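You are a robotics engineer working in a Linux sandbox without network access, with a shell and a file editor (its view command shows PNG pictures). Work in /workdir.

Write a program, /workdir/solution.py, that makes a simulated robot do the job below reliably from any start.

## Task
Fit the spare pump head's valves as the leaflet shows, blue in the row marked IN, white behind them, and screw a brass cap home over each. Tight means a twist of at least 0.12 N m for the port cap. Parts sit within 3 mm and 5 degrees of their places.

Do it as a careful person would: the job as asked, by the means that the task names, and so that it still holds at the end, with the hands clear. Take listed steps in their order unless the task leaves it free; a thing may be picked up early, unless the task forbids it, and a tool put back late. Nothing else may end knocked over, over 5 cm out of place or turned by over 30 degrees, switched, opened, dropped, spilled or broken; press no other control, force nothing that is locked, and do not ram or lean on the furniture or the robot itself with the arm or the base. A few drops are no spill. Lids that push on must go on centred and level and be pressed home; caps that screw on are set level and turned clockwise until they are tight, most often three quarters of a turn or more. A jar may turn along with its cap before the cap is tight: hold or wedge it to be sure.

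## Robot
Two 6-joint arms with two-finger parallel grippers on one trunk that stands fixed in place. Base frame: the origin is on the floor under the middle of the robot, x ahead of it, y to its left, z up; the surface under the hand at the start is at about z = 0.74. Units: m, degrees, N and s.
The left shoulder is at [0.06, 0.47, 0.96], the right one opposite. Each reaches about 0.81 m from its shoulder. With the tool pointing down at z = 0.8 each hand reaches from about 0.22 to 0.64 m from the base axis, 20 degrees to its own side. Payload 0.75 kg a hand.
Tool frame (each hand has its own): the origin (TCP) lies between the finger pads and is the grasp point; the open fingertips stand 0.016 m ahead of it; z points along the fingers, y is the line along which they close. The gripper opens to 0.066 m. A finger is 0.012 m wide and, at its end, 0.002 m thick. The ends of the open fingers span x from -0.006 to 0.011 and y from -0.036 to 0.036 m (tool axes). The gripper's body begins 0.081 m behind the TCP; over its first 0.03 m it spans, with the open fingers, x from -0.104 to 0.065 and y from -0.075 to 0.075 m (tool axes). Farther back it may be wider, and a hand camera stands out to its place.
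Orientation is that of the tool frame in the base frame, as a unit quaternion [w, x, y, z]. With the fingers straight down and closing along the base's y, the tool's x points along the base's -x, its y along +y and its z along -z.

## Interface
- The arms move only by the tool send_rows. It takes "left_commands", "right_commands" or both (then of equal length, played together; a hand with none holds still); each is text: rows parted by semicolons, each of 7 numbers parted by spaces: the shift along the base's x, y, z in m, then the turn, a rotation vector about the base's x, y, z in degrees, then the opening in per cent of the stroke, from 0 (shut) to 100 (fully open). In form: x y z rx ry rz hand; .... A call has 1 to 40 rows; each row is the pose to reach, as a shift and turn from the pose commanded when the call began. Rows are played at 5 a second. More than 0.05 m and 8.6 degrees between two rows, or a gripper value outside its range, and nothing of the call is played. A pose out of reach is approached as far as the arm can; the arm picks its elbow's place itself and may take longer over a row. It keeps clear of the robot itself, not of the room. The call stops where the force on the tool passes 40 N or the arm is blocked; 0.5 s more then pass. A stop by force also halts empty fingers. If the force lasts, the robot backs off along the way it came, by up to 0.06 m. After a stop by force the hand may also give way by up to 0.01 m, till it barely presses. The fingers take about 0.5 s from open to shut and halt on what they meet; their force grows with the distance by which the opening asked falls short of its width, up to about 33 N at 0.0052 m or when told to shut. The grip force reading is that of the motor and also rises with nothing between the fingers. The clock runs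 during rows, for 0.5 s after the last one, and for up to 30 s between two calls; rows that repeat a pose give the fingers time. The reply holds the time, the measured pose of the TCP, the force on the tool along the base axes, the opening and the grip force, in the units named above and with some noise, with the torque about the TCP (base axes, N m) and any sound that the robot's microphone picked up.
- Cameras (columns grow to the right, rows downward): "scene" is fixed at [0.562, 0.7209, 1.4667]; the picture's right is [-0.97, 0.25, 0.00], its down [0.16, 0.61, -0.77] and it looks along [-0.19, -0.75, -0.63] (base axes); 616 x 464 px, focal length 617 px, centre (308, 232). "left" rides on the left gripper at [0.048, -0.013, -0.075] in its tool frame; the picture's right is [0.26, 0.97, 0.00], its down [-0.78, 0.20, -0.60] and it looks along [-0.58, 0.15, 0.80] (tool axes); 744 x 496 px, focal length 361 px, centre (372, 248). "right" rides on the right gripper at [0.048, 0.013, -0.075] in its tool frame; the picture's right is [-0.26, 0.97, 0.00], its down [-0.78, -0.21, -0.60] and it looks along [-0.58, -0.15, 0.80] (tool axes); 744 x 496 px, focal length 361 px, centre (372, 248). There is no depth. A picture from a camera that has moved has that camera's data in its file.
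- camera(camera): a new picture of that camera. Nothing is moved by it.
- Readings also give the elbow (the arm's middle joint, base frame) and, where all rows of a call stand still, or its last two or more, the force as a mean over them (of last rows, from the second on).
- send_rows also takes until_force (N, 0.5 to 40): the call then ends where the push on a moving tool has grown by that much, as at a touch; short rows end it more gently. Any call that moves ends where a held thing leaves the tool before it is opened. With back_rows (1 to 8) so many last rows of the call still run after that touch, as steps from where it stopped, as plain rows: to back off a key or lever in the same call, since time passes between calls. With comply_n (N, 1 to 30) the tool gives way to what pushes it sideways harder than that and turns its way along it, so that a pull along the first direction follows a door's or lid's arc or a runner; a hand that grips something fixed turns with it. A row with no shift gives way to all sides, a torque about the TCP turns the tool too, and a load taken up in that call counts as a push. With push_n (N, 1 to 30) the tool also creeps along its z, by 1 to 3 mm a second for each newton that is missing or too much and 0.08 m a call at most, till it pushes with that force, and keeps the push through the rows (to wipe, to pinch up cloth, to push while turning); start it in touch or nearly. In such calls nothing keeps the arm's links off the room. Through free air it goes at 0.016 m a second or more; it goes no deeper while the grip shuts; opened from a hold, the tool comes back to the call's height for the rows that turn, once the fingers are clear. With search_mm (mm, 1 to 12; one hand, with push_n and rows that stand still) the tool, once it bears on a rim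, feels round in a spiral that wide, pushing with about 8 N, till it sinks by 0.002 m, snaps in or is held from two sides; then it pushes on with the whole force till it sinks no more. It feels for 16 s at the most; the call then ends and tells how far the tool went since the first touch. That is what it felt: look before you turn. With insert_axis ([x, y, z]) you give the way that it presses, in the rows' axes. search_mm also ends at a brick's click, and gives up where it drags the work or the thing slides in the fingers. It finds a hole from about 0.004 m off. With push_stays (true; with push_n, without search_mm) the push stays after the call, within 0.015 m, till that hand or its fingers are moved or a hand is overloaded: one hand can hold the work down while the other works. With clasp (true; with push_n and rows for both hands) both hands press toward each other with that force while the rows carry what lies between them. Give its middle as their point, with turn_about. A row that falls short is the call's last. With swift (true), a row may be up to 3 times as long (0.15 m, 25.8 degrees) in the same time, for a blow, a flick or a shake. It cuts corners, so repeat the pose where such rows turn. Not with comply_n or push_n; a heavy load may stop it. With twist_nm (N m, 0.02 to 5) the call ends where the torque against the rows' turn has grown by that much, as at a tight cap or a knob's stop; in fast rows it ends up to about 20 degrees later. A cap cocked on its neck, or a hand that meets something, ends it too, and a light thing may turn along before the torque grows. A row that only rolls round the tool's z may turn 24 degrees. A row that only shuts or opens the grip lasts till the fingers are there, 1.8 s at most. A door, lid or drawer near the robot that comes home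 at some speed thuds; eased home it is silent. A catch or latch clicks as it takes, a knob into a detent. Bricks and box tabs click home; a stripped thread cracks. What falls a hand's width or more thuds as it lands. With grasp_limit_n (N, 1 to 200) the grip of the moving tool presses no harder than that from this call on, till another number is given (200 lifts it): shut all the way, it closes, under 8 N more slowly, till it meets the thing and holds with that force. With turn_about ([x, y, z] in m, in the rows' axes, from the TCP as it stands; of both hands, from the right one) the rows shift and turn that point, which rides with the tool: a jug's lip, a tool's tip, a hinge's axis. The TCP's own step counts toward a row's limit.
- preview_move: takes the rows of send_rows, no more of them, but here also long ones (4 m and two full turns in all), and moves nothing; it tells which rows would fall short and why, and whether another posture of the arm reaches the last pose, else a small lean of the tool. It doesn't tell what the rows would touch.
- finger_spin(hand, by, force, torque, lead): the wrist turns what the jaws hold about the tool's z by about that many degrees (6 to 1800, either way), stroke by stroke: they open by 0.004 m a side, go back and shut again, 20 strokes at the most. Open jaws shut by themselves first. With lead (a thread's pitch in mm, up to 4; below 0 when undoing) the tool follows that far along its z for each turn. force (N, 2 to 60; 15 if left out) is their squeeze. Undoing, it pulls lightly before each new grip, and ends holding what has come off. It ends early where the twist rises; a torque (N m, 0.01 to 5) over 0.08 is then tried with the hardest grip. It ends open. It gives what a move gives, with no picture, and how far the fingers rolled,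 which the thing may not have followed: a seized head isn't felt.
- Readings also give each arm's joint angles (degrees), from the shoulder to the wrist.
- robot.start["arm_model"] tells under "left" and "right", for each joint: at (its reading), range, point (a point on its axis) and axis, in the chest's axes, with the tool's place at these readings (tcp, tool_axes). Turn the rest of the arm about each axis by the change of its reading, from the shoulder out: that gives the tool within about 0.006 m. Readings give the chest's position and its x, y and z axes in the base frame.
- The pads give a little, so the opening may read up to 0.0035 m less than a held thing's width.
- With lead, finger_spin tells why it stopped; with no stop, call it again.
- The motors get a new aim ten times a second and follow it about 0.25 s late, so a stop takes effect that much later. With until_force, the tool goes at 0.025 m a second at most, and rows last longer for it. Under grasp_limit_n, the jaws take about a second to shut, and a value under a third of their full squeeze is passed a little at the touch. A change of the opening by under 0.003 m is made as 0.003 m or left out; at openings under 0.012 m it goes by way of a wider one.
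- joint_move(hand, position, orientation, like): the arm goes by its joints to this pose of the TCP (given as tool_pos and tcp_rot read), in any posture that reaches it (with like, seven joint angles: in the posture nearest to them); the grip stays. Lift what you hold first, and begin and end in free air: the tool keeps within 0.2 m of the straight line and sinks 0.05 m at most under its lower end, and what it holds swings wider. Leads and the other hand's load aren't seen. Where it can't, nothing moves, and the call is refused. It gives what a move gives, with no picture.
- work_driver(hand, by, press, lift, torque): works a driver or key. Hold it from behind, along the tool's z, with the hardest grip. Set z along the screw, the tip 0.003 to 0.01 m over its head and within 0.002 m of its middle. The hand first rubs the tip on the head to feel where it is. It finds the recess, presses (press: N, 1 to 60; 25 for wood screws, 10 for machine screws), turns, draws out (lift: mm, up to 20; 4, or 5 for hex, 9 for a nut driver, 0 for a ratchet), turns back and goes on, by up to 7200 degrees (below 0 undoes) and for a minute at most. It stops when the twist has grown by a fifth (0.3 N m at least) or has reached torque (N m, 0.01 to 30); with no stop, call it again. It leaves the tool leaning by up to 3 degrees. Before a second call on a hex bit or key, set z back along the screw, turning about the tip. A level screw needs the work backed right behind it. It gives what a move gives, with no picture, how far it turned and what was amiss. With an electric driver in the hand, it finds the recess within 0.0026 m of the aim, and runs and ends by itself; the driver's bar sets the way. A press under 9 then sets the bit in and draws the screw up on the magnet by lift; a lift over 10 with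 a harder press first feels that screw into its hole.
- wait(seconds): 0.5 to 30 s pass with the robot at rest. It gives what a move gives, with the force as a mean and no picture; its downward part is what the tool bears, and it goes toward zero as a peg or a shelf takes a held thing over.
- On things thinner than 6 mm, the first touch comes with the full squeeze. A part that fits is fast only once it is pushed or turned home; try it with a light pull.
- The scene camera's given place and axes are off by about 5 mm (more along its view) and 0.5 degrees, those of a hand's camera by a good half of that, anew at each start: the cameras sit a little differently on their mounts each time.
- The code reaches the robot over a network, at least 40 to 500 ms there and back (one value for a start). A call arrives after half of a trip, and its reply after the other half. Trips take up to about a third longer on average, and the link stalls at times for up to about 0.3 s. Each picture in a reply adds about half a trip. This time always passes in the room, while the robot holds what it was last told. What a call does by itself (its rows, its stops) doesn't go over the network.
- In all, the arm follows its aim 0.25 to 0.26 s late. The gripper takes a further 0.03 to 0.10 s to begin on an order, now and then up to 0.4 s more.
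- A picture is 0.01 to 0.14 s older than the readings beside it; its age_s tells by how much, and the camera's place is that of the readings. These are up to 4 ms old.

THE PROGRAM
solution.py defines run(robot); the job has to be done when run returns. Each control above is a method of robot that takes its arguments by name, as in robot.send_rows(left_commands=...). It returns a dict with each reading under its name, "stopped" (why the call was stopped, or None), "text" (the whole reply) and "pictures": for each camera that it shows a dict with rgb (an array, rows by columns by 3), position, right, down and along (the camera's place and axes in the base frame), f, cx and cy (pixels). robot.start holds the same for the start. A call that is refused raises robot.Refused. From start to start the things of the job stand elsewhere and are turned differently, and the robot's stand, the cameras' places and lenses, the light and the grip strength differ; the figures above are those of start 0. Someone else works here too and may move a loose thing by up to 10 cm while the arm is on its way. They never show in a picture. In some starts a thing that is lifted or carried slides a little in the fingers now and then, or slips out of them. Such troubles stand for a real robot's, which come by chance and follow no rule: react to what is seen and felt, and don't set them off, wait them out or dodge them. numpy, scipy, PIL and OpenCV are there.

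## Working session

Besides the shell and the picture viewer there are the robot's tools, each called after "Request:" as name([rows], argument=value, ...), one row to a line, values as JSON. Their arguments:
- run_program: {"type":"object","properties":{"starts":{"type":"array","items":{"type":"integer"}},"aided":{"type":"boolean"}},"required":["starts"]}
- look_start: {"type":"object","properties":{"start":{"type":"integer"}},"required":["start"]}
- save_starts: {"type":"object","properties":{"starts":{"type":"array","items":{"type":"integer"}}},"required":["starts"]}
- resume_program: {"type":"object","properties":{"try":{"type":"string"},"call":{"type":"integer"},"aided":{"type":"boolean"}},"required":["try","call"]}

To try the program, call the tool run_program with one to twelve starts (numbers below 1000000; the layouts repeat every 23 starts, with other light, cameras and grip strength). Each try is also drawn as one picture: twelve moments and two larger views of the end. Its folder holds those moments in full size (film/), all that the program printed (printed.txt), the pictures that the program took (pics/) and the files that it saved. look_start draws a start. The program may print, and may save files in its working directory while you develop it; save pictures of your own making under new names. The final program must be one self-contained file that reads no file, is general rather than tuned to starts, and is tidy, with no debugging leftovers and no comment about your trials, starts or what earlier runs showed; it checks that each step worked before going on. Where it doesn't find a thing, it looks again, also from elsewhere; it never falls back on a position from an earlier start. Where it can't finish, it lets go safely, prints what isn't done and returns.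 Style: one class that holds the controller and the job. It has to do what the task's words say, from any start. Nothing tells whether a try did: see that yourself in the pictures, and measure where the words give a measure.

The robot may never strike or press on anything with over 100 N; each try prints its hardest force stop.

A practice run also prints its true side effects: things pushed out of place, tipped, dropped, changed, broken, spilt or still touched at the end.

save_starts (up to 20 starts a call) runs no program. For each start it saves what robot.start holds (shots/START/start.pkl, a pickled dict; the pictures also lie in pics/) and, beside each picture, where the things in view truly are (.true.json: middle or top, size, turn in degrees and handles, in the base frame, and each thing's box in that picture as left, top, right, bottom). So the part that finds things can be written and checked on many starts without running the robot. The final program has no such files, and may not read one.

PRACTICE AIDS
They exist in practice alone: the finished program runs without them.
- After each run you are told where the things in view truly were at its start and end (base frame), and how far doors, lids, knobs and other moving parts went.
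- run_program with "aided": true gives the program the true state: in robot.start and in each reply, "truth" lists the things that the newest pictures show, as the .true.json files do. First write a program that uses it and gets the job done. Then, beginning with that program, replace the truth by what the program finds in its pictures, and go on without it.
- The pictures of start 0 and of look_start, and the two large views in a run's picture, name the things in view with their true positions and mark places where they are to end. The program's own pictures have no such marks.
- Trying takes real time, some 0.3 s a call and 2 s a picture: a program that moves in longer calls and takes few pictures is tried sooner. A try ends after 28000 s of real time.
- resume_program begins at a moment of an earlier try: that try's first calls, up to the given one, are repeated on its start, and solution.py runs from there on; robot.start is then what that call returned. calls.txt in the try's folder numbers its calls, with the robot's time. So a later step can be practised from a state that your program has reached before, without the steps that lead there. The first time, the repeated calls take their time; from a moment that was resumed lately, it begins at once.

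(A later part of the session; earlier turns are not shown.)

```bash
cd /workdir && sed -n 1,420p dev/p2_job.py
```

```text
Kind = namedtuple("Kind", "name outline radius height hold width opening seat")
BLUE = Kind("blue valve", valve_outline, *np.array([10, 26, 20, 13.5, 30, 20]) * MM)
WHITE = BLUE._replace(name="white valve")
CAP = Kind("cap", cap_outline, *np.array([15, 22, 15, 21, 37, 33]) * MM)
CAP_RESTS, PITCH, STROKE = 37.8 * MM, 1.5 * MM, 60
TURNING_GRIP = 20

JOINTS = [0, 1, 3, 4, 5, 6]
WIDE = 0.066
TIP, WRIST = np.array([3, 0, 15.5]) * MM, np.array([0, 0, -0.2])
GAZE = np.array([-0.037, 0, 0.244])
MOUNT = np.array([[0.2561, -0.7757, -0.5767, 0.0482], [0.9667, 0.2055, 0.1528, -0.01274],
                  [0, -0.5966, 0.8026, -0.0746], [0, 0, 0, 1]])
ROBOT_FRONT = 0.166
SAFE = 0.085
SURVEY = [(-0.03, 0), (-0.12, 0), (0.06, 0), (-0.21, 0), (0.13, 0), (-0.07, -0.12), (0.03, -0.12), (0.03, 0.12),
          (-0.07, 0.12), (-0.17, 0.12), (-0.17, -0.12), (-0.29, 0)]
TILTS = np.arange(0, 52, 3.0)[:, None]

MODEL_SPREAD = np.r_[np.array([0.7, 1, 1, 2, 2, 3, 1.5, 2, 6, 6, 0.2, 0.2, 0.2]) * RAD, [1 * MM] * 3,
                     0.012, 0.012, 0.003, 1 * RAD, [0.1 * RAD] * 3, [0.4 * MM] * 3]
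AIM_SPREAD = np.array([0.7 * RAD] * 3 + [8 * MM] * 3)
LEAD_SPREAD = np.array([0.05, 0.15, 0.1, 0.05, 0.08, 0.05, 0.03, 0.3, 0.2, 0.05, 0.1, 0.03]) * RAD
REST_SPREAD = np.array([0.15 * RAD] * 3 + [0.8 * MM] * 3)


class Setback(Exception):
    """A step did not work out."""


def wrap(angle, period=360):
    return (angle + period / 2) % period - period / 2


def yaw_of(pose):
    return np.degrees(np.arctan2(pose[1, 0], pose[0, 0]))


def lean_of(pose):
    return np.degrees(np.arccos(np.clip(pose[2, 2], -1, 1)))


def standing(point, yaw=0):
    return frame((0, 0, yaw * RAD), point)


def tool_axes(heading, tilt):
    """The tool's x, y and z as rows, leaning towards a heading with the jaws level. Arrays broadcast."""
    h, t = np.broadcast_arrays(np.radians(heading), np.radians(tilt))
    y = np.stack([-np.sin(h), np.cos(h), 0 * h], -1)
    z = np.stack([np.sin(t) * np.cos(h), np.sin(t) * np.sin(h), -np.cos(t)], -1)
    return np.stack([np.cross(y, z), y, z], -2)


def tool_pose(point, heading, tilt):
    pose = np.eye(4)
    pose[:3, :3] = tool_axes(heading, tilt).T
    pose[:3, 3] = point - pose[:3, :3] @ TIP
    return pose


def stance_of(pose):
    heading = np.arctan2(-pose[0, 1], pose[1, 1])
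    tilt = np.arctan2(pose[:2, 2] @ [np.cos(heading), np.sin(heading)], -pose[2, 2])
    return apply(pose, TIP), heading / RAD, tilt / RAD


def backed_off(point, heading, tilt):
    """The place at travelling height from which the tool comes to a point along its own axis."""
    along = tool_axes(heading, tilt)[..., 2, :]
    return point + along * (SAFE - point[2]) / along[..., 2:]


def line(a, b, pace=0.03, swing=7.6):
    """Poses in even steps from a, which is left out, to b."""
    turn, shift = twist_of(inv(a) @ b)[:3], b[:3, 3] - a[:3, 3]
    count = int(max(np.linalg.norm(shift) / pace, np.linalg.norm(turn) / (swing * RAD))) + 1
    return [frame(shift=shift * share) @ a @ frame(turn * share) for share in np.arange(1, count + 1) / count]


def hand_points(opening):
    """Points on the outside of the fingers, the camera and the gripper's body, in the tool's frame."""
    finger = np.array([[-1.8, 0, 15.5], [7.9, 0, 15.5], [-1.8, 2.5, 15.5], [7.9, 2.5, 15.5], [-7, 9, 0], [11, 9, 0],
                       [-13, 15, -15], [14, 15, -15], [-19, 22, -32], [18, 22, -32], [-29, 25, -58], [31, 25, -58]])
    body = np.array([[62, 8, -64], [62, 24, -64], [70, 24, -81], [32, 78, -76], [-32, 78, -76], [30, 75, -125],
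                     [-30, 75, -125], [-104, 25, -76], [-108, 25, -111]])
    half = np.vstack([finger * MM + [0, opening / 2, 0], body * MM])
    return np.vstack([half, half * [1, -1, 1]])


def excess(value, easy, limit):
    """Nothing up to an easy value, then a cost that grows steeply and is 1 at the limit."""
    return np.maximum((value - easy) / (limit - easy), 0) ** 4


def on_plate(points, margin=0.0):
    return (np.abs(points[..., :2]) < PLATE + margin).all(-1)


def bench_colour(view):
    """The usual logarithmic colour of the bench around the head, or None where too little of it shows."""
    points = level_grid(np.arange(-0.25, 0.22, 3 * MM), np.arange(-0.24, 0.1, 3 * MM), 0)
    colour, shown = colours_at(view, points)
    shown &= ~on_plate(points, 0.02)
    return np.median(colour[shown], 0) if shown.sum() > 200 else None


def colour_masks(view, points, bench):
    """Which points of a grid look like each kind of part, which like the bench (None), and which are shown."""
    colour, shown = colours_at(view, points)
    red, green, blue = np.moveaxis(colour - bench, -1, 0)
    warmth = red - blue
    masks = {None: np.abs(warmth) < 0.11, BLUE: warmth < -0.2, CAP: (warmth > 0.45) & (green - blue > warmth / 2),
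             WHITE: (warmth > 0.12) & (warmth < 0.45) & (green > -0.3)}
    return {kind: mask & shown for kind, mask in masks.items()}, shown


def blobs(view, bench):
    """Kinds and places of the small patches on the bench whose colour is that of a valve or a cap."""
    cell = 1.5 * MM
    points = level_grid(np.arange(-0.42, 0.36, cell), np.arange(-0.4, 0.26, cell), 14 * MM)
    masks, shown = colour_masks(view, points, bench)
    rho = np.hypot(*np.mgrid[-22:23, -22:23]) * cell
    found = []
    for kind in (BLUE, WHITE, CAP):
        disc, ring = rho < 0.9 * kind.radius, np.abs(rho - kind.radius - 11 * MM) < 3 * MM
        inside = masked_mean(masks[kind], disc)
        around = masked_mean(masks[None], ring) / (masked_mean(shown, ring) + 0.01)
        score = cv2.GaussianBlur(inside * around, (0, 0), 2)
        peaks = (score == ndimage.maximum_filter(score, 19)) & (inside > 0.35) & (around > 0.45)
        found += [(kind, point * [1, 1, 0]) for point in points[peaks]]
    return found


def looks_like(view, bench, kind, place):
    """Whether a part that stands here would have its own colour and the bench around it."""
    steps = np.arange(-0.06, 0.06, 1.5 * MM)
    points = level_grid(place[0] + steps, place[1] + steps, 0)
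    masks, shown = colour_masks(view, points, bench)
    core, body, halo = (behind(points.reshape(-1, 3), view.pose[:3, 3], place, kind.radius + grow, 0,
                               kind.height + grow).reshape(shown.shape) for grow in (-3 * MM, 2 * MM, 7 * MM))
    brassy = kind is WHITE and masks[CAP][body].mean() > 0.1
    return masks[kind][core].mean() > 0.35 and masks[None][halo & ~body].mean() > 0.45 and not brassy


class PumpHeadJob:
    """The controller of both arms and the job that it does."""

    def __init__(self, robot):
        self.robot = robot
        self.reply = robot.start
        self.head = standing(BENCH_HEIGHT * UP)
        self.leaflet = (0, None, None)
        self.vote = 0
        self.parts = []
        self.filled = {}
        self.tight = set()
        self.arms = [self.make_arm("left", 1), self.make_arm("right", -1)]
        self.busy = None

    # ---- The arms' model

    def make_arm(self, name, side):
        start = self.robot.start
        model = start["arm_model"][name]
        chest, tool = np.eye(4), np.eye(4)
        chest[:3] = np.vstack([start["chest axes"], start["chest position"]]).T
        tool[:3] = np.vstack([model["tool_axes"], model["tcp"]]).T
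        axes = np.array(model["axis"])[JOINTS] @ chest[:3, :3].T
        points = apply(chest, np.array(model["point"])[JOINTS])
        mount = np.diag([1, side, 1, 1]) @ MOUNT @ np.diag([side, 1, 1, 1])
        arm = SimpleNamespace(
            name=name, side=side, zero=np.radians(model["at"])[JOINTS], points=points,
            axes=axes / np.linalg.norm(axes, axis=1, keepdims=True), tool=nudge(twist_of(chest @ tool)),
            links=np.linalg.norm(np.diff(points[[1, 2, 4]], axis=0), axis=1), mount=nudge(twist_of(mount)),
            errors=np.zeros(26), doubt=np.diag(MODEL_SPREAD ** 2), sighted=False,
            leads=np.zeros(12), lead_doubt=np.diag(np.r_[AIM_SPREAD, LEAD_SPREAD] ** 2), opening=WIDE, held=None,
            load=None)
        self.read(arm)
        arm.aim = arm.reading
        return arm

    @staticmethod
    def chain(arm, q):
        """The tool's pose in the base frame at these joint angles, with the joints' axes and a point on each."""
        pose, axes, points = np.eye(4), [], []
        for axis, point, angle in zip(arm.axes, arm.points, q - arm.zero):
            axes.append(pose[:3, :3] @ axis)
            points.append(pose[:3, :3] @ point + pose[:3, 3])
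            joint = frame(axis * angle)
            joint[:3, 3] = point - joint[:3, :3] @ point
            pose = pose @ joint
        return pose @ arm.tool, np.array(axes), np.array(points)

    def levers(self, arm, q):
        """The lever of the hand's weight about each joint."""
        pose, axes, points = self.chain(arm, q)
        arms = apply(pose, [0, 0, -0.1]) - points
        return arms[:, 0] * axes[:, 1] - arms[:, 1] * axes[:, 0]

    def jacobian(self, arm, q):
        """The tool's turn and shift in its own axes for each joint."""
        pose, axes, points = self.chain(arm, q)
        return np.hstack([axes @ pose[:3, :3], np.cross(axes, pose[:3, 3] - points) @ pose[:3, :3]]).T

    def true_pose(self, arm, q=None, errors=None):
        """Where the tool truly is when the motors read q.

        The errors are: six joint offsets, four joints' bending under weight, the tool's own offset, the head's
        shift and turn, and a remainder that holds only near the last sighting.
        """
        q = arm.q if q is None else q
        e = arm.errors if errors is None else errors
        bent = q + e[:6] + np.r_[0, e[6:10], 0] * self.levers(arm, q)
        head = self.head @ frame((0, 0, e[19]), e[16:19])
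        return inv(head) @ self.chain(arm, bent)[0] @ nudge(e[10:16] + e[20:26])

    def solve(self, arm, pose, q):
        """The motor readings near q that put the tool truly at a pose."""
        for _ in range(30):
            miss = twist_of(inv(self.true_pose(arm, q)) @ pose)
            if np.abs(miss).max() < 2e-5:
                return q
            jacobian = self.jacobian(arm, q + arm.errors[:6])
            step = np.linalg.solve(jacobian.T @ jacobian + 1e-6 * np.eye(6), jacobian.T @ miss)
            q = q + step / max(1, np.abs(step).max() / 0.3)
        raise Setback("a pose is out of reach")

    def read(self, arm):
        """Take over the last reply's readings; the tool's pose sharpens the rounded joint angles."""
        def reading(key):
            return np.array(self.reply[f"{arm.name}_{key}"], float)

        w, *vector = reading("tcp_rot")
        sine = np.linalg.norm(vector)
        arm.reading = frame(np.array(vector) * 2 * np.arctan2(sine, w) / sine, reading("tool_pos"))
        q = np.radians(reading("joint angles"))[JOINTS]
        weight = 1 / np.array([0.06 * RAD] * 3 + [0.06 * MM] * 3)
        jacobian = self.jacobian(arm, q) * weight[:, None]
        miss = twist_of(inv(self.chain(arm, q)[0]) @ arm.reading) * weight
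        arm.q = q + np.linalg.solve(jacobian.T @ jacobian + np.eye(6) / (0.03 * RAD) ** 2, jacobian.T @ miss)
        arm.width = float(reading("grip_width"))

    # ---- Moving

    def lead(self, arm, q, way):
        """How far each joint's aim has to lie beyond it to move it one way (1 or -1) or to hold it (0)."""
        lever = self.levers(arm, q)
        sag = np.array([0, 2.65, 1.15, 0, 1.0, 0]) * lever
        friction = np.array([0.16, 0.45, 0.25, 0.12, 0.27, 0.2]) + np.array([0, 1.37, 0.35, 0, 0, 0]) * np.abs(lever)
        return (way * friction - sag) * RAD + way * arm.leads[:6] + arm.leads[6:]

    def learn_leads(self, arm, q, way):
        """Correct the believed aim, friction and sag by how far from q a free move has ended."""
        jacobian = self.jacobian(arm, q)
        jacobian[3:] = arm.reading[:3, :3] @ jacobian[3:]
        slope, idle = np.hstack([np.eye(6), jacobian * way, jacobian]), jacobian * (way == 0) * RAD
        arm.lead_doubt[6:, 6:] += np.diag((0.1 * LEAD_SPREAD) ** 2)
        doubt = slope @ arm.lead_doubt @ slope.T + np.diag(REST_SPREAD ** 2) + idle @ idle.T
        miss = jacobian @ (q - arm.q)
        doubt *= max(1, miss @ np.linalg.solve(doubt, miss) / 15)
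        gain = arm.lead_doubt @ slope.T @ np.linalg.inv(doubt)
        change = gain @ miss
        arm.aim = frame(shift=-change[3:6]) @ arm.aim @ frame(-change[:3])
        arm.leads += change[6:]
        arm.lead_doubt -= gain @ slope @ arm.lead_doubt

    def send(self, arm, aims, opening, **options):
        """Set the jaws, then play commanded poses. Returns why the robot stopped, or None."""
        rows = [arm.aim] if opening != arm.opening or not aims else []
        rows += [pose for a, b in zip([arm.aim] + aims, aims) for pose in line(a, b, 0.048, 8.5)]
        arm.opening = opening
        for first in range(0, len(rows), 40):
            batch = rows[first:first + 40]
            numbers = [(*pose[:3, 3] - arm.aim[:3, 3], *twist_of(pose @ inv(arm.aim))[:3] / RAD, 100 * opening / WIDE)
                       for pose in batch]
            text = ";".join(" ".join(f"{number:.5f}" for number in row) for row in numbers)
            self.reply = self.robot.send_rows(**{f"{arm.name}_commands": text}, **options)
            self.read(arm)
            arm.aim = batch[-1]
            stop = self.reply["stopped"] or ("out of reach" if "out of reach" in self.reply["text"] else None)
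            if stop:
                arm.aim = self.chain(arm, arm.q + self.lead(arm, arm.q, 0))[0]
                arm.lead_doubt[:6, :6] += np.diag(AIM_SPREAD ** 2)
                return stop
        return None

    def follow(self, arm, poses, opening=None, touching=False, **options):
        """Take the tool through true poses, leading each joint by its friction and sag."""
        q, way, aims = arm.q, np.zeros(6), []
        for pose in poses:
            goal = self.solve(arm, pose, q)
            q, way = goal, np.sign(goal - q) * (np.abs(goal - q) > 0.02 * RAD)
            aims.append(self.chain(arm, q + self.lead(arm, q, way))[0])
        stop = self.send(arm, aims, arm.opening if opening is None else opening, **options)
        if not touching:
            if stop:
                raise Setback(f"the {arm.name} arm was stopped: {stop}")
            self.learn_leads(arm, q, way)
        return stop

    def move(self, arm, pose, pace=0.03, **options):
        return self.follow(arm, line(self.true_pose(arm), pose, pace), **options)

    def settle(self, arm, pose, across=1.2 * MM, upright=1.5 * MM):
        """Move to a pose, again and again until the fingertips rest close enough to it."""
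        for _ in range(6):
            miss = apply(self.true_pose(arm), TIP) - apply(pose, TIP)
            turn = np.linalg.norm(twist_of(inv(self.true_pose(arm)) @ pose)[:3])
            if np.hypot(*miss[:2]) < across and abs(miss[2]) < upright and turn < 1 * RAD:
                return
            self.move(arm, pose, 0.015)

    def grip(self, arm, opening, **options):
        self.send(arm, [], opening, **options)

    def travel(self, arm, point, heading, tilt, opening=None):
        """Rise clear of everything and cross over to a stance, by way of stances that the arm finds easy."""
        now = self.true_pose(arm)
        ends = []
        for place, turn, lean in (stance_of(now), (point, heading, tilt)):
            bearing = self.bearing(arm, place)
            ends.append(np.r_[place[:2], max(place[2], SAFE), bearing + wrap(turn - bearing), lean])
        span = ends[1] - ends[0]
        count = int(max(np.linalg.norm(span[:3]) / 0.029, np.linalg.norm(span[3:]) / 7)) + 2
        turns, leans = np.arange(-30, 31, 3.0), np.arange(-24, 25, 3.0)[:, None]
        marks = [now, frame(shift=ends[0][:3] - apply(now, TIP)) @ now]
        for *place, turn, lean in np.linspace(*ends, count)[1:-1]:
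            cost = self.strain(arm, np.array(place), turn + turns, lean + leans) + (turns ** 2 + leans ** 2) / 20 ** 2
            i, j = np.unravel_index(cost.argmin(), cost.shape)
            marks.append(tool_pose(place, turn + turns[j], lean + leans[i, 0]))
        marks += [tool_pose(ends[1][:3], heading, tilt), tool_pose(point, heading, tilt)]
        steps = [(a, b) for a, b in zip(marks, marks[1:]) if not np.allclose(a, b, atol=1e-4)]
        self.follow(arm, [pose for a, b in steps for pose in line(a, b)], opening)

    def park(self, arm):
        place = apply(inv(self.head), [0.28, 0.33 * arm.side, BENCH_HEIGHT + 0.3])
        self.travel(arm, place, -25 * arm.side - yaw_of(self.head), 0)

    def use(self, arm):
        """Give the bench to one arm and take the other out of its way."""
        if self.busy is not None and self.busy is not arm:
            self.park(self.busy)
        self.busy = arm
        if not arm.sighted:
            self.gaze(arm, -0.03, 0)
        if not arm.sighted:
            raise Setback(f"the {arm.name} hand's camera does not find the pump head")

    # ---- Choosing stances

    def base_of(self, arm):
        """The base frame's pose in the head's frame, as this arm has found it."""
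        return inv(self.head @ frame((0, 0, arm.errors[19]), arm.errors[16:19]))

    def bearing(self, arm, point):
        away = apply(self.head, point) - arm.points[1]
        return np.degrees(np.arctan2(away[1], away[0])) - yaw_of(self.head)

    def obstacles(self, point):
        """Everything on the bench but what is at the given point, as upright cylinders: x, y, radius and top."""
        tops = [self.filled[i].seat + self.filled[i].height if i in self.filled else RIM for i in range(6)]
        things = [(*port[:2], 19 * MM, RIM) for port in PORTS] + [(*p[:2], 13 * MM, top) for p, top in zip(PORTS, tops)]
        things += [(*part.pose[:2, 3], part.kind.radius, part.kind.height) for part in self.parts]
        for x, y in itertools.product((-MM, MM), repeat=2):
            things += [(74 * x, 25 * y, 14 * MM, 32 * MM), (24 * x, 8 * y, 15 * MM, 37 * MM),
                       (85 * x, 57 * y, 8 * MM, 13 * MM)]
        things = np.array(things)
        distance = np.linalg.norm(things[:, :2] - point[:2], axis=1)
        return things[(distance > 8 * MM) & (distance < max(0.16, np.sort(distance)[3]))]

    def strain(self, arm, point, heading, tilt, opening=None):
        """How hard stances are for an arm; 1 is about the most that will do. With an opening, obstacles count."""
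        base, axes = self.base_of(arm), tool_axes(heading, tilt)
        wrist = point + (WRIST - TIP) @ axes
        span = wrist - apply(base, arm.points[1])
        (upper, fore), reach = arm.links, np.linalg.norm(span, axis=-1)
        slope = np.arcsin(span[..., 2] / reach)
        upper_rise = slope + np.arccos(np.clip((upper ** 2 + reach ** 2 - fore ** 2) / (2 * upper * reach), -1, 1))
        fore_rise = slope - np.arccos(np.clip((fore ** 2 + reach ** 2 - upper ** 2) / (2 * fore * reach), -1, 1))
        turn, lean = np.radians(heading) - np.arctan2(span[..., 1], span[..., 0]), np.radians(tilt)
        ahead, aside, down = np.sin(lean) * np.cos(turn), np.sin(lean) * np.sin(turn), np.cos(lean)
        pitch = np.arccos(np.clip(ahead * np.cos(fore_rise) - down * np.sin(fore_rise), -1, 1))
        roll = np.arctan2(np.abs(aside), ahead * np.sin(fore_rise) + down * np.cos(fore_rise))
        cost = (excess(reach, 0.555, 0.592) + excess(upper_rise / RAD, 18, 10.5) + excess(pitch / RAD, 35, 18)
                + excess(pitch / RAD, 100, 120) + excess(roll / RAD, 50, 100))
        hand = point[..., None, :] + (hand_points(WIDE if opening is None else opening) - TIP) @ axes
        front = np.where(hand[..., 2] > 0.09, apply(inv(base), hand)[..., 0], 1).min(-1)
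        front = np.minimum(front, apply(inv(base), wrist + 0.01 * axes[..., 2, :])[..., 0] - 0.042)
        cost += excess(front - ROBOT_FRONT, 0.025, 0.003)
        _, normal, distance = self.leaflet
        if normal is not None:
            gap = np.maximum(distance + 0.33 * hand[..., 2] - hand @ normal, hand[..., 2] - 0.28)
            cost += excess(gap.min(-1), 0.03, 0.008)
        if opening is not None:
            x, y, radius, top = self.obstacles(point).T
            gaps, low = hand[..., 2].copy(), hand[..., 2] < 0.07
            px, py, pz = hand[low].T[..., None]
            gaps[low] = np.minimum(pz, np.maximum(np.hypot(px - x, py - y) - radius, pz - top)).min(-1)
            cost += excess(gaps.min(-1), 12 * MM, 2 * MM)
        return cost

    def easiest(self, arm, point, cost_of):
        """For each tilt, the least cost at a point and the heading that has it."""
        turns = np.arange(-150, 151, 5.0)
        headings = self.bearing(arm, point) + turns
        cost = cost_of(headings) + 0.1 * (turns / 90) ** 2
        return cost.min(1), headings[cost.argmin(1)]

    def pick_stances(self, arm, part):
        point = part.pose[:3, 3] + part.kind.hold * UP

        def cost_of(headings):
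            cost = self.strain(arm, point, headings, TILTS, part.kind.opening)
            cost += 0.5 * self.strain(arm, backed_off(point, headings, TILTS), headings, TILTS)
            return cost + (part.kind is CAP) * (wrap(headings - yaw_of(part.pose), 60) / 15) ** 2
        return self.easiest(arm, point, cost_of)
```

```bash
cd /workdir && sed -n 421,900p dev/p2_job.py
```

```text
    def place_stances(self, arm, kind, port):
        """For a cap the heading is the middle of its strokes."""
        point = PORTS[port] + (kind.seat + kind.hold + 4 * MM * (kind is not CAP)) * UP
        turns = (-STROKE / 2, 0, STROKE / 2) if kind is CAP else (0,)
        return self.easiest(arm, point, lambda headings: np.max(
            [self.strain(arm, point, headings + turn, TILTS, kind.opening) for turn in turns], 0))

    def plan(self, kind, ports):
        """Pair the loose parts of a kind with the ports and return the next transfer."""
        parts = [part for part in self.parts if part.kind is kind]
        costs, plans = np.full((len(ports), len(parts)), np.inf), {}
        for arm in self.arms:
            picks = [self.pick_stances(arm, part) for part in parts]
            places = [self.place_stances(arm, kind, port) for port in ports]
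            for (i, place), (j, pick) in itertools.product(enumerate(places), enumerate(picks)):
                cost = place[0] + pick[0] + 0.2 * ((TILTS[:, 0] - 18) / 15) ** 2 + 0.4 * (arm is not self.arms[0])
                k = cost.argmin()
                if cost[k] < costs[i, j]:
                    costs[i, j] = cost[k]
                    plans[i, j] = SimpleNamespace(arm=arm, part=parts[j], port=ports[i], level=k, tilt=TILTS[k, 0],
                                                  pick=pick[1][k], place=place[1][k], cost=cost[k])
        return [plans[pair] for pair in zip(*optimize.linear_sum_assignment(costs ** 2))]

    # ---- Looking

    def look(self, arm):
        """A picture from an arm's camera, placed in the head's frame."""
        view = make_view(self.robot.camera(camera=arm.name)["pictures"][arm.name])
        hide_fingers(view, arm.mount, arm.width)
        view.pose = self.true_pose(arm) @ arm.mount
        return view

    def fit_mount(self, arm, view):
        """Find how the hand's camera sits from the fingers' outline."""
        edges, spread = finger_outline(arm.width), [0.15 * RAD] * 3 + [3 * MM] * 3
        fit = search_outline(view, lambda eye: edges, inv(arm.mount), spread, 36, 5)
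        fit = fit_outline(view, lambda eye: edges, inv(arm.mount), spread, fit.pose, (3, 2, 1, 1))
        if fit.share > 0.6:
            arm.mount = inv(fit.pose)
        return fit.share > 0.6

    def sight_head(self, arm, view):
        """Measure the head in a hand camera's picture and correct the arm's model and the view's pose by it."""
        def seen(errors):
            return inv(self.true_pose(arm, errors=errors) @ arm.mount)

        def outline(eye):
            return head_outline(eye, [port for port, kind in self.filled.items() if kind is CAP])

        errors, doubt = np.r_[arm.errors[:20], np.zeros(6)], np.diag(MODEL_SPREAD ** 2)
        doubt[:20, :20] = arm.doubt[:20, :20]
        guess = seen(errors)
        slope = np.array([twist_of(inv(guess) @ seen(errors + e * 1e-5)) for e in np.eye(26)]).T / 1e-5
        spread = 2 * np.sqrt(np.diag(slope @ doubt @ slope.T)) + ([0.2 * RAD] * 3 + [1 * MM] * 3)
        if arm.sighted:
            fit = search_outline(view, outline, guess, spread, 16)
        else:
            rough = find_head(view, self.head @ inv(guess), self.head[2, 3]).pose
            fit = fit_outline(view, outline, rough @ standing(0 * UP, 180 * ((inv(guess) @ rough)[0, 0] < 0)), spread)
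        if fit.share < 0.45 or fit.count < 100:
            return False
        noise = np.linalg.inv(fit.info + np.eye(6)) + np.diag([0.03 * RAD] * 3 + [0.1 * MM] * 3) ** 2
        gain = doubt @ slope.T @ np.linalg.inv(slope @ doubt @ slope.T + noise)
        change = np.zeros(26)
        for _ in range(3):
            change = gain @ (twist_of(inv(seen(errors + change)) @ fit.pose) + slope @ change)
        arm.errors, arm.doubt, arm.sighted = errors + change, doubt - gain @ slope @ doubt, True
        view.pose = inv(seen(arm.errors))
        return True

    @staticmethod
    def measure(view, outline, pose, spread, reach, yaws=(0,)):
        """Fit a part near a pose. spread is in degrees and millimetres. The fit's pose is in the head's frame."""
        spread = np.array(spread) * ([RAD] * 3 + [MM] * 3)
        fit = max((search_outline(view, outline, inv(view.pose) @ pose @ standing(0 * UP, yaw), spread, reach)
                   for yaw in yaws), key=lambda fit: fit.score)
        fit.pose = view.pose @ fit.pose
        fit.found = fit.share > 0.5 and fit.count > 40
        return fit

    def locate_head(self):
        """Find the head roughly with the scene camera, or else with a hand's camera."""
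        for arm in [None] + self.arms:
            view = make_view(self.robot.camera(camera="scene")["pictures"]["scene"]) if arm is None else self.look(arm)
            camera = view.pose if arm is None else self.head @ view.pose
            fit = find_head(view, camera, BENCH_HEIGHT)
            if fit.share > 0.45 and fit.count > 200:
                pose = camera @ fit.pose
                self.head = standing([*pose[:2, 3], BENCH_HEIGHT], yaw_of(pose) + 180 * (pose[:2, 1] @ pose[:2, 3] < 0))
                return
        raise Setback("the pump head is not to be seen")

    def scan(self, view):
        """Add the upright parts that a view shows to those known."""
        _, normal, distance = self.leaflet
        bench = bench_colour(view)
        for kind, point in [] if bench is None else blobs(view, bench):
            known = any(part.kind is kind and np.linalg.norm(part.pose[:3, 3] - point) < 12 * MM for part in self.parts)
            if known or on_plate(point) or (normal is not None and point @ normal > distance):
                continue
            fit = self.measure(view, kind.outline, standing(point), [0.5, 0.5, 10, 6, 6, 1.5], 8,
                               (0, 20, 40) if kind is CAP else (0,))
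            place = fit.pose[:3, 3]
            if fit.found and looks_like(view, bench, kind, place):
                self.parts = [part for part in self.parts if np.linalg.norm(part.pose[:3, 3] - place) > 18 * MM]
                self.parts.append(SimpleNamespace(kind=kind, pose=standing(place, yaw_of(fit.pose))))

    def gaze(self, arm, along, across):
        """Look from well above at a spot that lies so far beyond and beside the head, as seen from the shoulder."""
        spot = apply(standing(0 * UP, self.bearing(arm, 0 * UP)), [along, across, 0])
        heading = self.bearing(arm, spot)
        points = spot - (GAZE - TIP) @ tool_axes(heading, TILTS[:, 0])
        k = (self.strain(arm, points, heading, TILTS[:, 0]) + 0.2 * (TILTS[:, 0] / 20) ** 2).argmin()
        self.travel(arm, points[k], heading, TILTS[k, 0], WIDE)
        view = self.look(arm)
        self.sight_head(arm, view)
        return view

    def missing(self):
        """The kinds of which fewer loose parts are known than are still needed."""
        caps = sum(kind is CAP for kind in self.filled.values())
        needed = {kind: sum(port not in self.filled for port in self.row(kind)) for kind in (BLUE, WHITE)}
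        return [kind for kind, count in {**needed, CAP: 6 - caps}.items()
                if sum(part.kind is kind for part in self.parts) < count]

    def row(self, kind):
        """The ports for a kind of part, in the order of work."""
        if kind is CAP:
            return [3, 4, 5, 0, 1, 2]
        return [0, 1, 2] if (kind is BLUE) == (self.vote > 0) else [3, 4, 5]

    def survey(self):
        """Look the bench over, from one place after another, for the labels, the leaflet and the loose parts."""
        arm = self.arms[0]
        self.use(arm)
        self.parts = []
        for count, spot in enumerate(SURVEY):
            view = self.gaze(arm, *spot)
            if not self.filled:
                self.vote += label_vote(view)
            if count < 3:
                self.leaflet = max(self.leaflet, leaflet_foot(view), key=lambda foot: foot[0])
            self.scan(view)
            if count >= 2 and abs(self.vote) > 0.5 and not self.missing():
                return
        if abs(self.vote) < 0.2:
            raise Setback("the labels IN and OUT cannot be read")

    def prepare(self):
        for arm in self.arms:
            self.fit_mount(arm, make_view(self.robot.start["pictures"][arm.name]))
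            self.park(arm)
        self.locate_head()
        self.arms.sort(key=lambda arm: np.linalg.norm(arm.points[1] - self.head[:3, 3]))

    # ---- Handling parts

    def refind(self, arm, part, doubt, reach, yaws=(0,)):
        """Look for a loose part where it should stand and note its place anew."""
        view = self.look(arm)
        self.sight_head(arm, view)
        yaws = yaws if part.kind is CAP else (0,)
        fit = self.measure(view, part.kind.outline, part.pose, [0.5, 0.5, 8, doubt, doubt, 1.5], reach, yaws)
        if not fit.found:
            raise Setback(f"a {part.kind.name} is no longer where it was")
        part.pose = standing(fit.pose[:3, 3], yaw_of(fit.pose))
        return view

    def fetch(self, plan):
        """Take a part from the bench and measure how it sits in the jaws."""
        arm, part, kind, tilt = plan.arm, plan.part, plan.part.kind, plan.tilt

        def grasp():
            return part.pose[:3, 3] + kind.hold * UP

        self.use(arm)
        self.travel(arm, backed_off(grasp(), plan.pick, tilt), plan.pick, tilt, kind.opening)
        self.scan(self.refind(arm, part, 6, 30, (0, 20, 40)))
        heading = self.pick_stances(arm, part)[1][plan.level]
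        if abs(heading - plan.pick) > 12:
            self.travel(arm, backed_off(grasp(), heading, tilt), heading, tilt)
        self.move(arm, tool_pose(grasp() + 3 * MM * UP, heading, tilt), 0.02)
        self.refind(arm, part, 3, 16)
        self.settle(arm, tool_pose(grasp(), heading, tilt), upright=1 * MM)
        self.grip(arm, 0, grasp_limit_n=200)
        if abs(arm.width - kind.width) > 2.5 * MM:
            raise Setback(f"the jaws did not close squarely on the {kind.name}")
        part.pose = standing(part.pose[:3, 3], heading)
        self.refind(arm, part, 3, 12)
        self.parts = [other for other in self.parts if other is not part]
        arm.load, arm.held = part, inv(self.true_pose(arm)) @ part.pose

    @staticmethod
    def carrying(arm, base, heading):
        """The tool's pose that has the held part upright with its base at a point."""
        tool = inv(arm.held)
        return standing(base, heading - stance_of(tool)[1]) @ tool

    def check_hold(self, arm):
        """Sight the head and measure the held part again, which may have slid."""
        kind, view = arm.load.kind, self.look(arm)
        self.sight_head(arm, view)
        guess = self.true_pose(arm) @ arm.held
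        firm = self.measure(view, kind.outline, guess, [0.3, 0.5, 0.3, 0.5, 0.5, 0.5], 3)
        slid = self.measure(view, kind.outline, guess, [2, 8, 2, 4, 1, 4], 24)
        fit = slid if slid.score > firm.score + 4 else firm
        if fit.share < 0.3 or abs(arm.width - kind.width) > 2.5 * MM:
            raise Setback(f"the {kind.name} is no longer held as it was")
        arm.held = inv(self.true_pose(arm)) @ fit.pose

    def fit_valve(self, plan):
        """Lower the held valve into its pocket, let go just above the floor, and see that it sits."""
        arm, kind, port, heading = plan.arm, plan.part.kind, PORTS[plan.port], plan.place
        spot = apply(standing(port, self.bearing(arm, port)), [-0.6 * MM, 0, 0])
        self.travel(arm, *stance_of(self.carrying(arm, spot + (RIM + 10 * MM) * UP, heading)))
        self.check_hold(arm)
        self.settle(arm, self.carrying(arm, spot + (RIM + 3 * MM) * UP, heading), upright=3 * MM)
        for _ in range(8):
            corner = apply(inv(arm.held), hand_points(kind.width))[:, 2].min()
            depth = np.clip(RIM + 1.5 * MM - corner, kind.seat + 2 * MM, kind.seat + 6 * MM)
            self.move(arm, self.carrying(arm, spot + depth * UP, heading), 0.005, touching=True)
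            if (self.true_pose(arm) @ arm.held)[2, 3] < kind.seat + 7.5 * MM:
                break
            self.move(arm, self.carrying(arm, spot + (kind.seat + 15 * MM) * UP, heading), touching=True)
            self.check_hold(arm)
        else:
            raise Setback(f"the {kind.name} does not go into its pocket")
        self.grip(arm, kind.width + 5 * MM)
        arm.load = None
        self.travel(arm, backed_off(port + (RIM + 5 * MM) * UP, heading, min(plan.tilt, 27)), heading, plan.tilt)
        view = self.look(arm)
        self.sight_head(arm, view)
        fit = self.measure(view, in_port(kind.outline, kind.seat), standing(port + kind.seat * UP),
                           [3, 3, 0.1, 0.7, 0.7, 4], 20)
        if not fit.found or abs(fit.pose[2, 3] - kind.seat) > 2.5 * MM:
            raise Setback(f"the {kind.name} does not sit in its pocket")
        self.filled[plan.port] = kind

    def sweep(self, arm, plan, height, start, end):
        """Tool poses that turn about a port from one angle of the stroke to another, clockwise as it grows."""
        angles = np.linspace(start, end, int(abs(end - start) / 7.6) + 2)[1:]
        return [self.carrying(arm, PORTS[plan.port] + height * UP, plan.place + STROKE / 2 - angle) for angle in angles]

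    def set_cap(self, plan):
        """Set the held cap level on its port and give it the first stroke."""
        arm, port, heading = plan.arm, PORTS[plan.port], plan.place + STROKE / 2
        self.travel(arm, *stance_of(self.carrying(arm, port + (RIM + 15 * MM) * UP, heading)))
        self.check_hold(arm)
        self.settle(arm, self.carrying(arm, port + (RIM + 9 * MM) * UP, heading), 0.9 * MM, 2 * MM)
        self.move(arm, self.carrying(arm, port + (CAP_RESTS - 3 * MM) * UP, heading), 0.003, touching=True)
        if (self.true_pose(arm) @ arm.held)[2, 3] > CAP_RESTS + 1.3 * MM:
            raise Setback("the cap does not go into its port")
        arm.load = None
        self.filled[plan.port] = CAP
        self.follow(arm, self.sweep(arm, plan, CAP_RESTS - 4 * MM, 0, STROKE), touching=True, twist_nm=0.25)

    def measure_cap(self, arm, plan, height):
        """The height of the cap on a port and the angle of the stroke at which the jaws meet its flats."""
        view = self.look(arm)
        self.sight_head(arm, view)
        pose = standing(PORTS[plan.port] + height * UP, plan.place + STROKE / 2)
        fit = self.measure(view, in_port(cap_outline, height), pose, [1.5, 1.5, 8, 0.5, 0.5, 2], 8, (0, 20, 40))
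        if not fit.found or lean_of(fit.pose) > 4:
            raise Setback("the cap does not stand level on its port")
        return fit.pose[2, 3], (yaw_of(pose) - yaw_of(fit.pose) + 10) % 60 - 10

    def screw(self, plan):
        """Turn a cap stroke by stroke until it is down on the rim and so tight that the jaws ride up its flats."""
        arm, height, angle, binds = plan.arm, CAP_RESTS, STROKE, False
        arm.held = inv(tool_pose(CAP.hold * UP, 0, plan.tilt))
        for stroke in range(45):
            self.follow(arm, self.sweep(arm, plan, height, angle, 0), CAP.opening)
            angle = 0
            if binds or stroke % 4 == 0:
                height, phase = self.measure_cap(arm, plan, height)
                if binds and height < CAP.seat + 0.9 * MM:
                    self.tight.add(plan.port)
                    return
                if abs(phase) > 5:
                    self.follow(arm, self.sweep(arm, plan, height, 0, phase))
                    angle = phase
            press = 3 * MM if height > CAP_RESTS - 0.6 * MM else 1 * MM
            step, binds = 20 if height < CAP.seat + 0.7 * MM else 2 * STROKE, False
            while angle < STROKE and not binds:
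                start, angle = angle, min(angle + step, STROKE)
                stop = self.follow(arm, self.sweep(arm, plan, height - press, start, angle), 0, touching=True,
                                   twist_nm=0.25, grasp_limit_n=TURNING_GRIP)
                binds = bool(stop) or arm.width > 22.3 * MM
                height = max(height - PITCH * (angle - start) / 360, CAP.seat)
            angle = wrap(plan.place + STROKE / 2 - stance_of(self.true_pose(arm))[1])
        raise Setback("a cap does not come tight")

    # ---- The job

    def transfer(self, kind, ports):
        plans = self.plan(kind, ports)
        if not plans:
            raise Setback(f"no {kind.name} is to be seen")
        plan = plans[0] if kind is CAP else max(plans, key=lambda plan: plan.cost)
        self.fetch(plan)
        if kind is CAP:
            self.set_cap(plan)
            self.screw(plan)
        else:
            self.fit_valve(plan)

    def put_back(self, arm):
        """Stand the held part on the bench where it came from."""
        place, heading = arm.load.pose[:3, 3], yaw_of(arm.load.pose)
        self.travel(arm, *stance_of(self.carrying(arm, place + 10 * MM * UP, heading)))
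        self.move(arm, self.carrying(arm, place - 1 * MM * UP, heading), 0.003, touching=True)

    def let_go(self, arm):
        """Empty the hand without dropping anything, and draw it back."""
        self.grip(arm, arm.opening)
        if arm.load is not None and arm.width > 5 * MM:
            self.put_back(arm)
        arm.load = None
        if arm.opening < arm.width - 1 * MM:
            self.grip(arm, arm.width + 6 * MM)
        point, heading, tilt = stance_of(self.true_pose(arm))
        self.move(arm, tool_pose(np.r_[point[:2], max(point[2], SAFE)], heading, tilt), touching=True)

    def work(self):
        self.survey()
        for kind in (BLUE, WHITE):
            while ports := [port for port in self.row(kind) if port not in self.filled]:
                self.transfer(kind, ports)
        while ports := [port for port in self.row(CAP) if self.filled[port] is not CAP]:
            self.transfer(CAP, ports)

    def run(self):
        self.prepare()
        for _ in range(4):
            try:
                self.work()
                break
            except (Setback, self.robot.Refused) as trouble:
                print(f"Setback: {trouble}.")
                self.let_go(self.busy)
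        self.park(self.busy)


def run(robot):
    PumpHeadJob(robot).run()
```

```bash
cd /workdir && cat dev/g2.py && echo ------- && cat dev/g3.py && echo ------ && cat dev/wrap.py && echo ----- && cat dev/td.py
```

```text
from td import *
VALVE=[(9.7,0.2,3),(10,6,9.6),(7.45,9.7,25)]
CAPS=[(10.4,0.5,6.3),(15,7,8.8),(11,9,21.7)]
def turned(eye,solids,extra,skip=()):
    edges=[extra]
    for i,(r,low,high) in enumerate(solids):
        if i in skip: continue
        edges+=[circle(r*MM,low*MM,int(4*r)),circle(r*MM,high*MM,int(4*r))]
        if np.hypot(*eye[:2])>2*r*MM: edges.append(flanks(eye,r,low,high,int((high-low)/2)+1))
    edges=np.vstack(edges)
    for r,low,high in solids: edges=edges[~behind(edges,eye,(0,0),(r-0.25)*MM,(low+0.1)*MM,(high-0.1)*MM)]
    return edges
def valve2(eye): return turned(eye,VALVE,circle(5.3*MM,0,24))
def cap2(eye):
    angle, flat = np.arange(12) * np.pi / 6, np.arange(12) % 2
    radius = np.where(flat, 11, 12.7) * MM
    crown = np.c_[radius * np.cos(angle), radius * np.sin(angle), np.where(flat, 22, 21) * MM]
    front = (crown[1::2, :2] * (eye[:2] - crown[1::2, :2])).sum(1) > 0
    corners = [segment([*crown[2 * i, :2], 10 * MM], crown[2 * i], 7) for i in range(6) if front[i] or front[i - 1]]
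    return turned(eye,CAPS,np.vstack([polygon(crown,4),*corners,circle(8*MM,0,30)]),(2,))
OUT={BLUE:valve2,WHITE:valve2,CAP:cap2}
def posed(kind,centre,az,lean,spin=0):
    R=standing(0*UP,az)@frame((0,lean*RAD,0))@standing(0*UP,spin)
    return frame(shift=centre)@R@frame(shift=-kind.height/2*UP)
if __name__=='__main__':
  ims=[]
  for v,k,p,t in hovers():
    if v.name not in ('18:48','8:49','9:45','4:46','8:46','8:54','4:54','4:55','18:55','18:56','9:52','4:52'): continue
    fits=[PumpHeadJob.measure(v,OUT[k],posed(k,p,az,t,30),[5,5,10,2,2,2],6) for az in range(0,360,20)]
    f=max(fits,key=lambda f:f.score)
    ims.append(crop(v,p,f'{v.name} {t} {f.share:.2f} {lean_of(f.pose):.0f}',[(OUT[k],f.pose)],48,4))
  sheet(ims,4)
-------
from g2 import *
import time
SOL={BLUE:VALVE,WHITE:VALVE,CAP:CAPS}
RESTS={BLUE:(0,100,180),WHITE:(0,100,180),CAP:(0,57,108,180)}
def close_up(view,point,half=56,cell=0.7*MM):
    """The part of a view around a point, scaled so that a pixel is cell wide there."""
    local=apply(inv(view.pose),point); f=local[2]/cell; scale=view.f/f
    grid=(np.dstack(np.meshgrid(*[np.arange(-half,half+1)]*2))*scale+project(view,local))
    outside=((grid<0)|(grid>np.array(view.hidden.shape[::-1])-1)).any(2)
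    return SimpleNamespace(log=sample(view.log,grid),hidden=sample(view.hidden,grid)|outside,f=f,centre=half-local[:2]/local[2]*f,pose=view.pose)
def tints(colour,bench):
    red, green, blue = np.moveaxis(colour - bench, -1, 0)
    warmth = red - blue
    return {None: np.abs(warmth) < 0.11, BLUE: warmth < -0.2, CAP: (warmth > 0.45) & (green - blue > warmth / 2),
             WHITE: (warmth > 0.12) & (warmth < 0.45) & (green > -0.3)}
def silhouette(view,solids,pose):
    mask=np.zeros(view.hidden.shape,np.float32)
    for r,low,high in solids[::1 if inv(pose)[2,3]>0 else -1]:
        points=np.vstack([circle(r*MM,z*MM,16)[:,:3] for z in (low,high)])
        cv2.fillConvexPoly(mask,cv2.convexHull(np.round(project(view,apply(pose,points))).astype(np.int32)),float(high>4))
    return mask
def size_up(view,bench,kind,point,K=12,W=2.5,reach=18):
    eye=view.pose[:3,3]
    crop=close_up(view,point); m=tints(crop.log,bench)
    tint=((1.2*m[kind]-0.8*m[None]-0.2+0.6*(crop.log.min(2)>5.4)*~m[kind])*(crop.hidden==0)).astype(np.float32)
    maps=oriented_edges(crop.log.mean(2))*(crop.hidden==0)
    maps=np.pad(maps,((0,0),(reach,reach),(reach,reach)))
    at=lambda z: point+(eye-point)*(z-point[2])/(eye[2]-point[2])
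    cands=[(at(12*MM),lean) for lean in RESTS[kind]]
    cands+=[(at(z*MM),lean) for z in (21,34,48) if on_plate(at(z*MM),10*MM) for lean in range(0,181,20)]
    found=[]
    for centre,lean in cands:
        for az in np.arange(0,360,15) if lean%180 else (0,15,30,45):
            pose=inv(view.pose)@posed(kind,centre,az,lean,30)
            _,points,uv,normal=in_picture(crop,OUT[kind](inv(pose)[:3,3]),pose)
            if len(uv)<40: continue
            mask=silhouette(crop,SOL[kind],pose)
            cover=cv2.matchTemplate(tint,mask[reach:-reach,reach:-reach],cv2.TM_CCORR)/(np.pi*(kind.radius/0.7/MM)**2)
            u,v=np.round(uv).astype(int).T
            votes=np.lib.stride_tricks.sliding_window_view(maps,cover.shape,(1,2))[direction_bin(normal),v,u].mean(0)
            total=cover+W*votes; j,i=np.unravel_index(total.argmax(),total.shape)
            shift=np.r_[np.array([i-reach,j-reach])*pose[2,3]/crop.f,0]
            found.append((total[j,i],cover[j,i],votes[j,i],frame(shift=shift)@pose,lean))
    found.sort(key=lambda x:-x[0]); fits=[]
    for total,cover,votes,pose,lean in found[:K]:
        for spin in (0,30) if kind is CAP else (0,):
            f=fit_outline(view,OUT[kind],pose@standing(0*UP,spin),np.array([8*RAD]*3+[3*MM]*3))
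            f.cover=(silhouette(crop,SOL[kind],f.pose)*tint).sum()/(np.pi*(kind.radius/0.7/MM)**2)
            f.pose=view.pose@f.pose; f.total=f.share+0.5*f.cover; fits.append(f)
    return sorted(fits,key=lambda f:-f.total)
if __name__=='__main__':
  ims=[]; t0=time.time()
  for v,k,p,t in hovers():
    b=bench_colour(v)
    if b is None: print(v.name,'no bench'); continue
    fs=size_up(v,b,k,p); f=fs[0]; c=apply(f.pose,k.height/2*UP)
    alt=next((g for g in fs if g.pose[:3,2]@f.pose[:3,2]<0.85),None)
    up=PumpHeadJob.measure(v,k.outline,standing(p*[1,1,0]),[0.5,0.5,8,6,6,1.5],30,(0,20,40) if k is CAP else (0,))
    print(v.name,k.name[:4],t,'->%.0f'%lean_of(f.pose),'share %.2f cover %.2f'%(f.share,f.cover),(c-p)*1000,'margin %.2f'%(f.total-alt.total) if alt else '','upright %.2f'%up.share,'BAD' if abs(lean_of(f.pose)-t)>8 else '')
    u2=PumpHeadJob.measure(v,OUT[k],standing(p*[1,1,0]),[0.5,0.5,8,6,6,1.5],30,(0,20,40) if k is CAP else (0,))
    if t==0: print('      general upright %.2f'%u2.share,(u2.pose[:3,3]-up.pose[:3,3])*1000)
    if t: ims.append(crop(v,c,f'{v.name} {t} {f.share:.2f} {lean_of(f.pose):.0f}',[(OUT[k],f.pose)],52,2))
  sheet(ims,7); print(time.time()-t0)
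------
"""debug wrapper around main.PumpHeadJob: logs to log.txt, saves views"""
import sys,pickle,time,traceback,os; sys.path.insert(0,'/workdir/dev')
import main
from main import *
np.set_printoptions(suppress=True,linewidth=220,formatter={'float':lambda x:'%.1f'%x})
def six(x): return np.r_[np.degrees(x[:3]),x[3:]*1000]
class Counting:
    def __init__(s,robot,n=0): s._r=robot; s.n=n; s.start=robot.start; s.Refused=robot.Refused
    def __getattr__(s,k):
        f=getattr(s._r,k)
        def g(**kw): s.n+=1; s.last=f(**kw); return s.last
        return g
LOG=open('log.txt','a',buffering=1)
class Dbg(PumpHeadJob):
    nv=0; keep=True
    def log(s,*a): print('%4.0f #%d'%(s.reply['t'],s.robot.n),*a,file=LOG)
    def send(s,arm,aims,opening,**o):
        stop=super().send(arm,aims,opening,**o); r=s.reply
        odd=[l for l in r['text'].split('\n') if l.strip() and not l.startswith(('left','right','chest','t:'))]+[l for l in r['text'].split('\n') if l.startswith(('left hand','right hand'))]
        p,h,t=stance_of(s.true_pose(arm))
        s.log('  ',arm.name[0],sys._getframe(2).f_code.co_name if 0 else '',len(aims),'tip',p*1000,'h%.1f t%.1f w%.1f'%(h,t,arm.width*1000),'F',np.array(r[arm.name+'_contact_force']),'Tz',r[arm.name+'_ft_torque'][2],*(['STOP',stop] if stop else []),*odd)
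        return stop
    def learn_leads(s,arm,q,way):
        m=s.jacobian(arm,q)@(arm.q-q); m[3:]=(inv(s.head)@arm.reading)[:3,:3]@m[3:]
        s.log('        miss',six(m),'q',np.degrees(q).round()); super().learn_leads(arm,q,way)
    def look(s,arm):
        v=super().look(arm); s.nv+=1; v.n=s.nv; v.items=[]; v.arm=arm.name; s.flush(); s.view=v; v.raw=v.pose.copy(); v.truth=s.robot.last.get('truth'); v.base=s.base_of(arm)
        s.log('  look',v.n); return v
    def flush(s):
        v=s.__dict__.pop('view',None)
        if v is None: return
        im=np.clip(v.rgb,0,255).astype('u1').copy()
        for outline,pose,col in v.items:
            pose=inv(v.pose)@pose
            for u,w in in_picture(v,outline(inv(pose)[:3,3]),pose)[2]: cv2.circle(im,(int(round(u)),int(round(w))),1,col,-1)
        cv2.imwrite('v%03d.jpg'%v.n,im[...,::-1],[1,85])
        if s.keep: pickle.dump(dict(png=cv2.imencode('.png',v.rgb.astype('u1'))[1],hidden=cv2.imencode('.png',v.hidden)[1],pose=v.pose,f=v.f,centre=v.centre,head=s.head,arm=v.arm,truth=v.truth,base=v.base,filled={k:x.name for k,x in s.filled.items()}),open('v%03d.pkl'%v.n,'wb'))
    def sight_head(s,arm,view):
        old=s.true_pose(arm); ok=super().sight_head(arm,view)
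        s.log('  sight',ok,'%.2f %d'%(LAST[0].share,LAST[0].count),six(np.r_[twist_of(s.true_pose(arm)@inv(old))[:3],(s.true_pose(arm)-old)[:3,3]]))
        capped=[p for p,k in s.filled.items() if k is CAP]
        view.items.append((lambda e:head_outline(e,capped),np.eye(4),(255,0,0) if ok else (90,0,0))); return ok
    def measure(s,view,outline,pose,*a,**k):
        f=super().measure(view,outline,pose,*a,**k)
        s.log('  fit',outline.__name__[:5],f.found,'%.2f %d'%(f.share,f.count),f.pose[:3,3]*1000,'yaw %.1f lean %.1f'%(yaw_of(f.pose),lean_of(f.pose)),'moved',six(twist_of(inv(pose)@f.pose)))
        if hasattr(view,'items'): view.items.append((outline,f.pose,(0,255,0) if f.found else (255,0,255)))
        return f
    def transfer(s,kind,ports):
        s.checkpoint(kind.name+str(ports)); super().transfer(kind,ports)
    def fetch(s,p):
        s.log('PLAN',p.arm.name,p.part.kind.name,p.part.pose[:2,3]*1000,'port',p.port,'tilt',p.tilt,'pick %.0f place %.0f cost %.2f'%(p.pick,p.place,p.cost)); super().fetch(p)
    def checkpoint(s,tag):
        d={k:v for k,v in s.__dict__.items() if k not in('robot','view')}; pickle.dump((d,s.robot.n),open('ck_%d.pkl'%s.robot.n,'wb')); s.log('CHECKPOINT',tag)
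LAST=[None]
for name in ('search_outline','fit_outline'):
    def hook(f=getattr(main,name)):
        def g(*a,**k): LAST[0]=f(*a,**k); return LAST[0]
        return g
    setattr(main,name,hook())
def restore(robot,path,cls=Dbg):
    d,n=pickle.load(open('/workdir/runs/'+path,'rb')); c=cls.__new__(cls); c.__dict__.update(d); c.robot=Counting(robot,n)
    kinds={k.name:k for k in (BLUE,WHITE,CAP)}
    for p in c.parts: p.kind=kinds[p.kind.name]
    c.filled={p:kinds[k.name] for p,k in c.filled.items()}
    return c
def loadv(f):
    d=pickle.load(open(f,'rb')); p=d['pose']
    v=make_view(dict(rgb=cv2.imdecode(d['png'],1),right=p[:3,0],down=p[:3,1],along=p[:3,2],position=p[:3,3],f=d['f'],cx=d['centre'][0]+.5,cy=d['centre'][1]+.5))
    v.hidden=cv2.imdecode(d['hidden'],0); v.d=d; return v
-----
import sys,re,glob,os; sys.path.insert(0,'/workdir/dev')
os.chdir('/tmp'); from wrap import *; os.chdir('/workdir')
KIND={'inlet valve':BLUE,'outlet valve':WHITE,'port cap':CAP}
def hovers():
    for r in (4,8,9,18):
        for l in open(f'runs/020_start{r}/log.txt'):
            m=re.search(r'HOVER (\d+) (.*)',l)
            if m:
                t=eval(m[2]); v=loadv(f'runs/020_start{r}/v{int(m[1]):03d}.pkl'); v.name=f'{r}:{m[1]}'
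                yield v,KIND[t['name']],apply(v.d['base'],t['centre']),t['tilt']
def surveys():
    for r in (4,8,9,18):
        n=int(re.search(r'DATA (\d+)',open(f'runs/020_start{r}/log.txt').read())[1])
        for k in range(n+1,n+8):
            v=loadv(f'runs/020_start{r}/v{k:03d}.pkl'); v.name=f'{r}:{k}'; T=v.d['truth']; T=T['things'] if isinstance(T,dict) else T
            yield v,[(KIND[t['name']],apply(v.d['base'],t['centre']),t['tilt']) for t in T if t['name'] in KIND]
def crop(v,p,text,items=(),half=70,sc=1.5):
    u=project(v,apply(inv(v.pose),p)).astype(int)
    im=cv2.copyMakeBorder(v.rgb.astype('u1'),200,200,200,200,0)[u[1]+200-half:u[1]+200+half,u[0]+200-half:u[0]+200+half,::-1]
    im=cv2.resize(im,None,fx=sc,fy=sc,interpolation=cv2.INTER_CUBIC)
    for outline,pose in items:
        pose=inv(v.pose)@pose
        for a in in_picture(v,outline(inv(pose)[:3,3]),pose)[2]: cv2.circle(im,tuple(np.round((a-u+half+.5)*sc-.5).astype(int).tolist()),0,(0,255,0),-1)
    cv2.putText(im,text,(3,15),0,0.45,(0,0,255),1); return im
def sheet(ims,cols=7):
    while len(ims)%cols: ims.append(ims[0]*0)
    cv2.imwrite('view/a.png',np.vstack([np.hstack(ims[i:i+cols]) for i in range(0,len(ims),cols)]))
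if __name__=='__main__': sheet([crop(v,p,f'{v.name} {t}') for v,k,p,t in hovers() if t])
```

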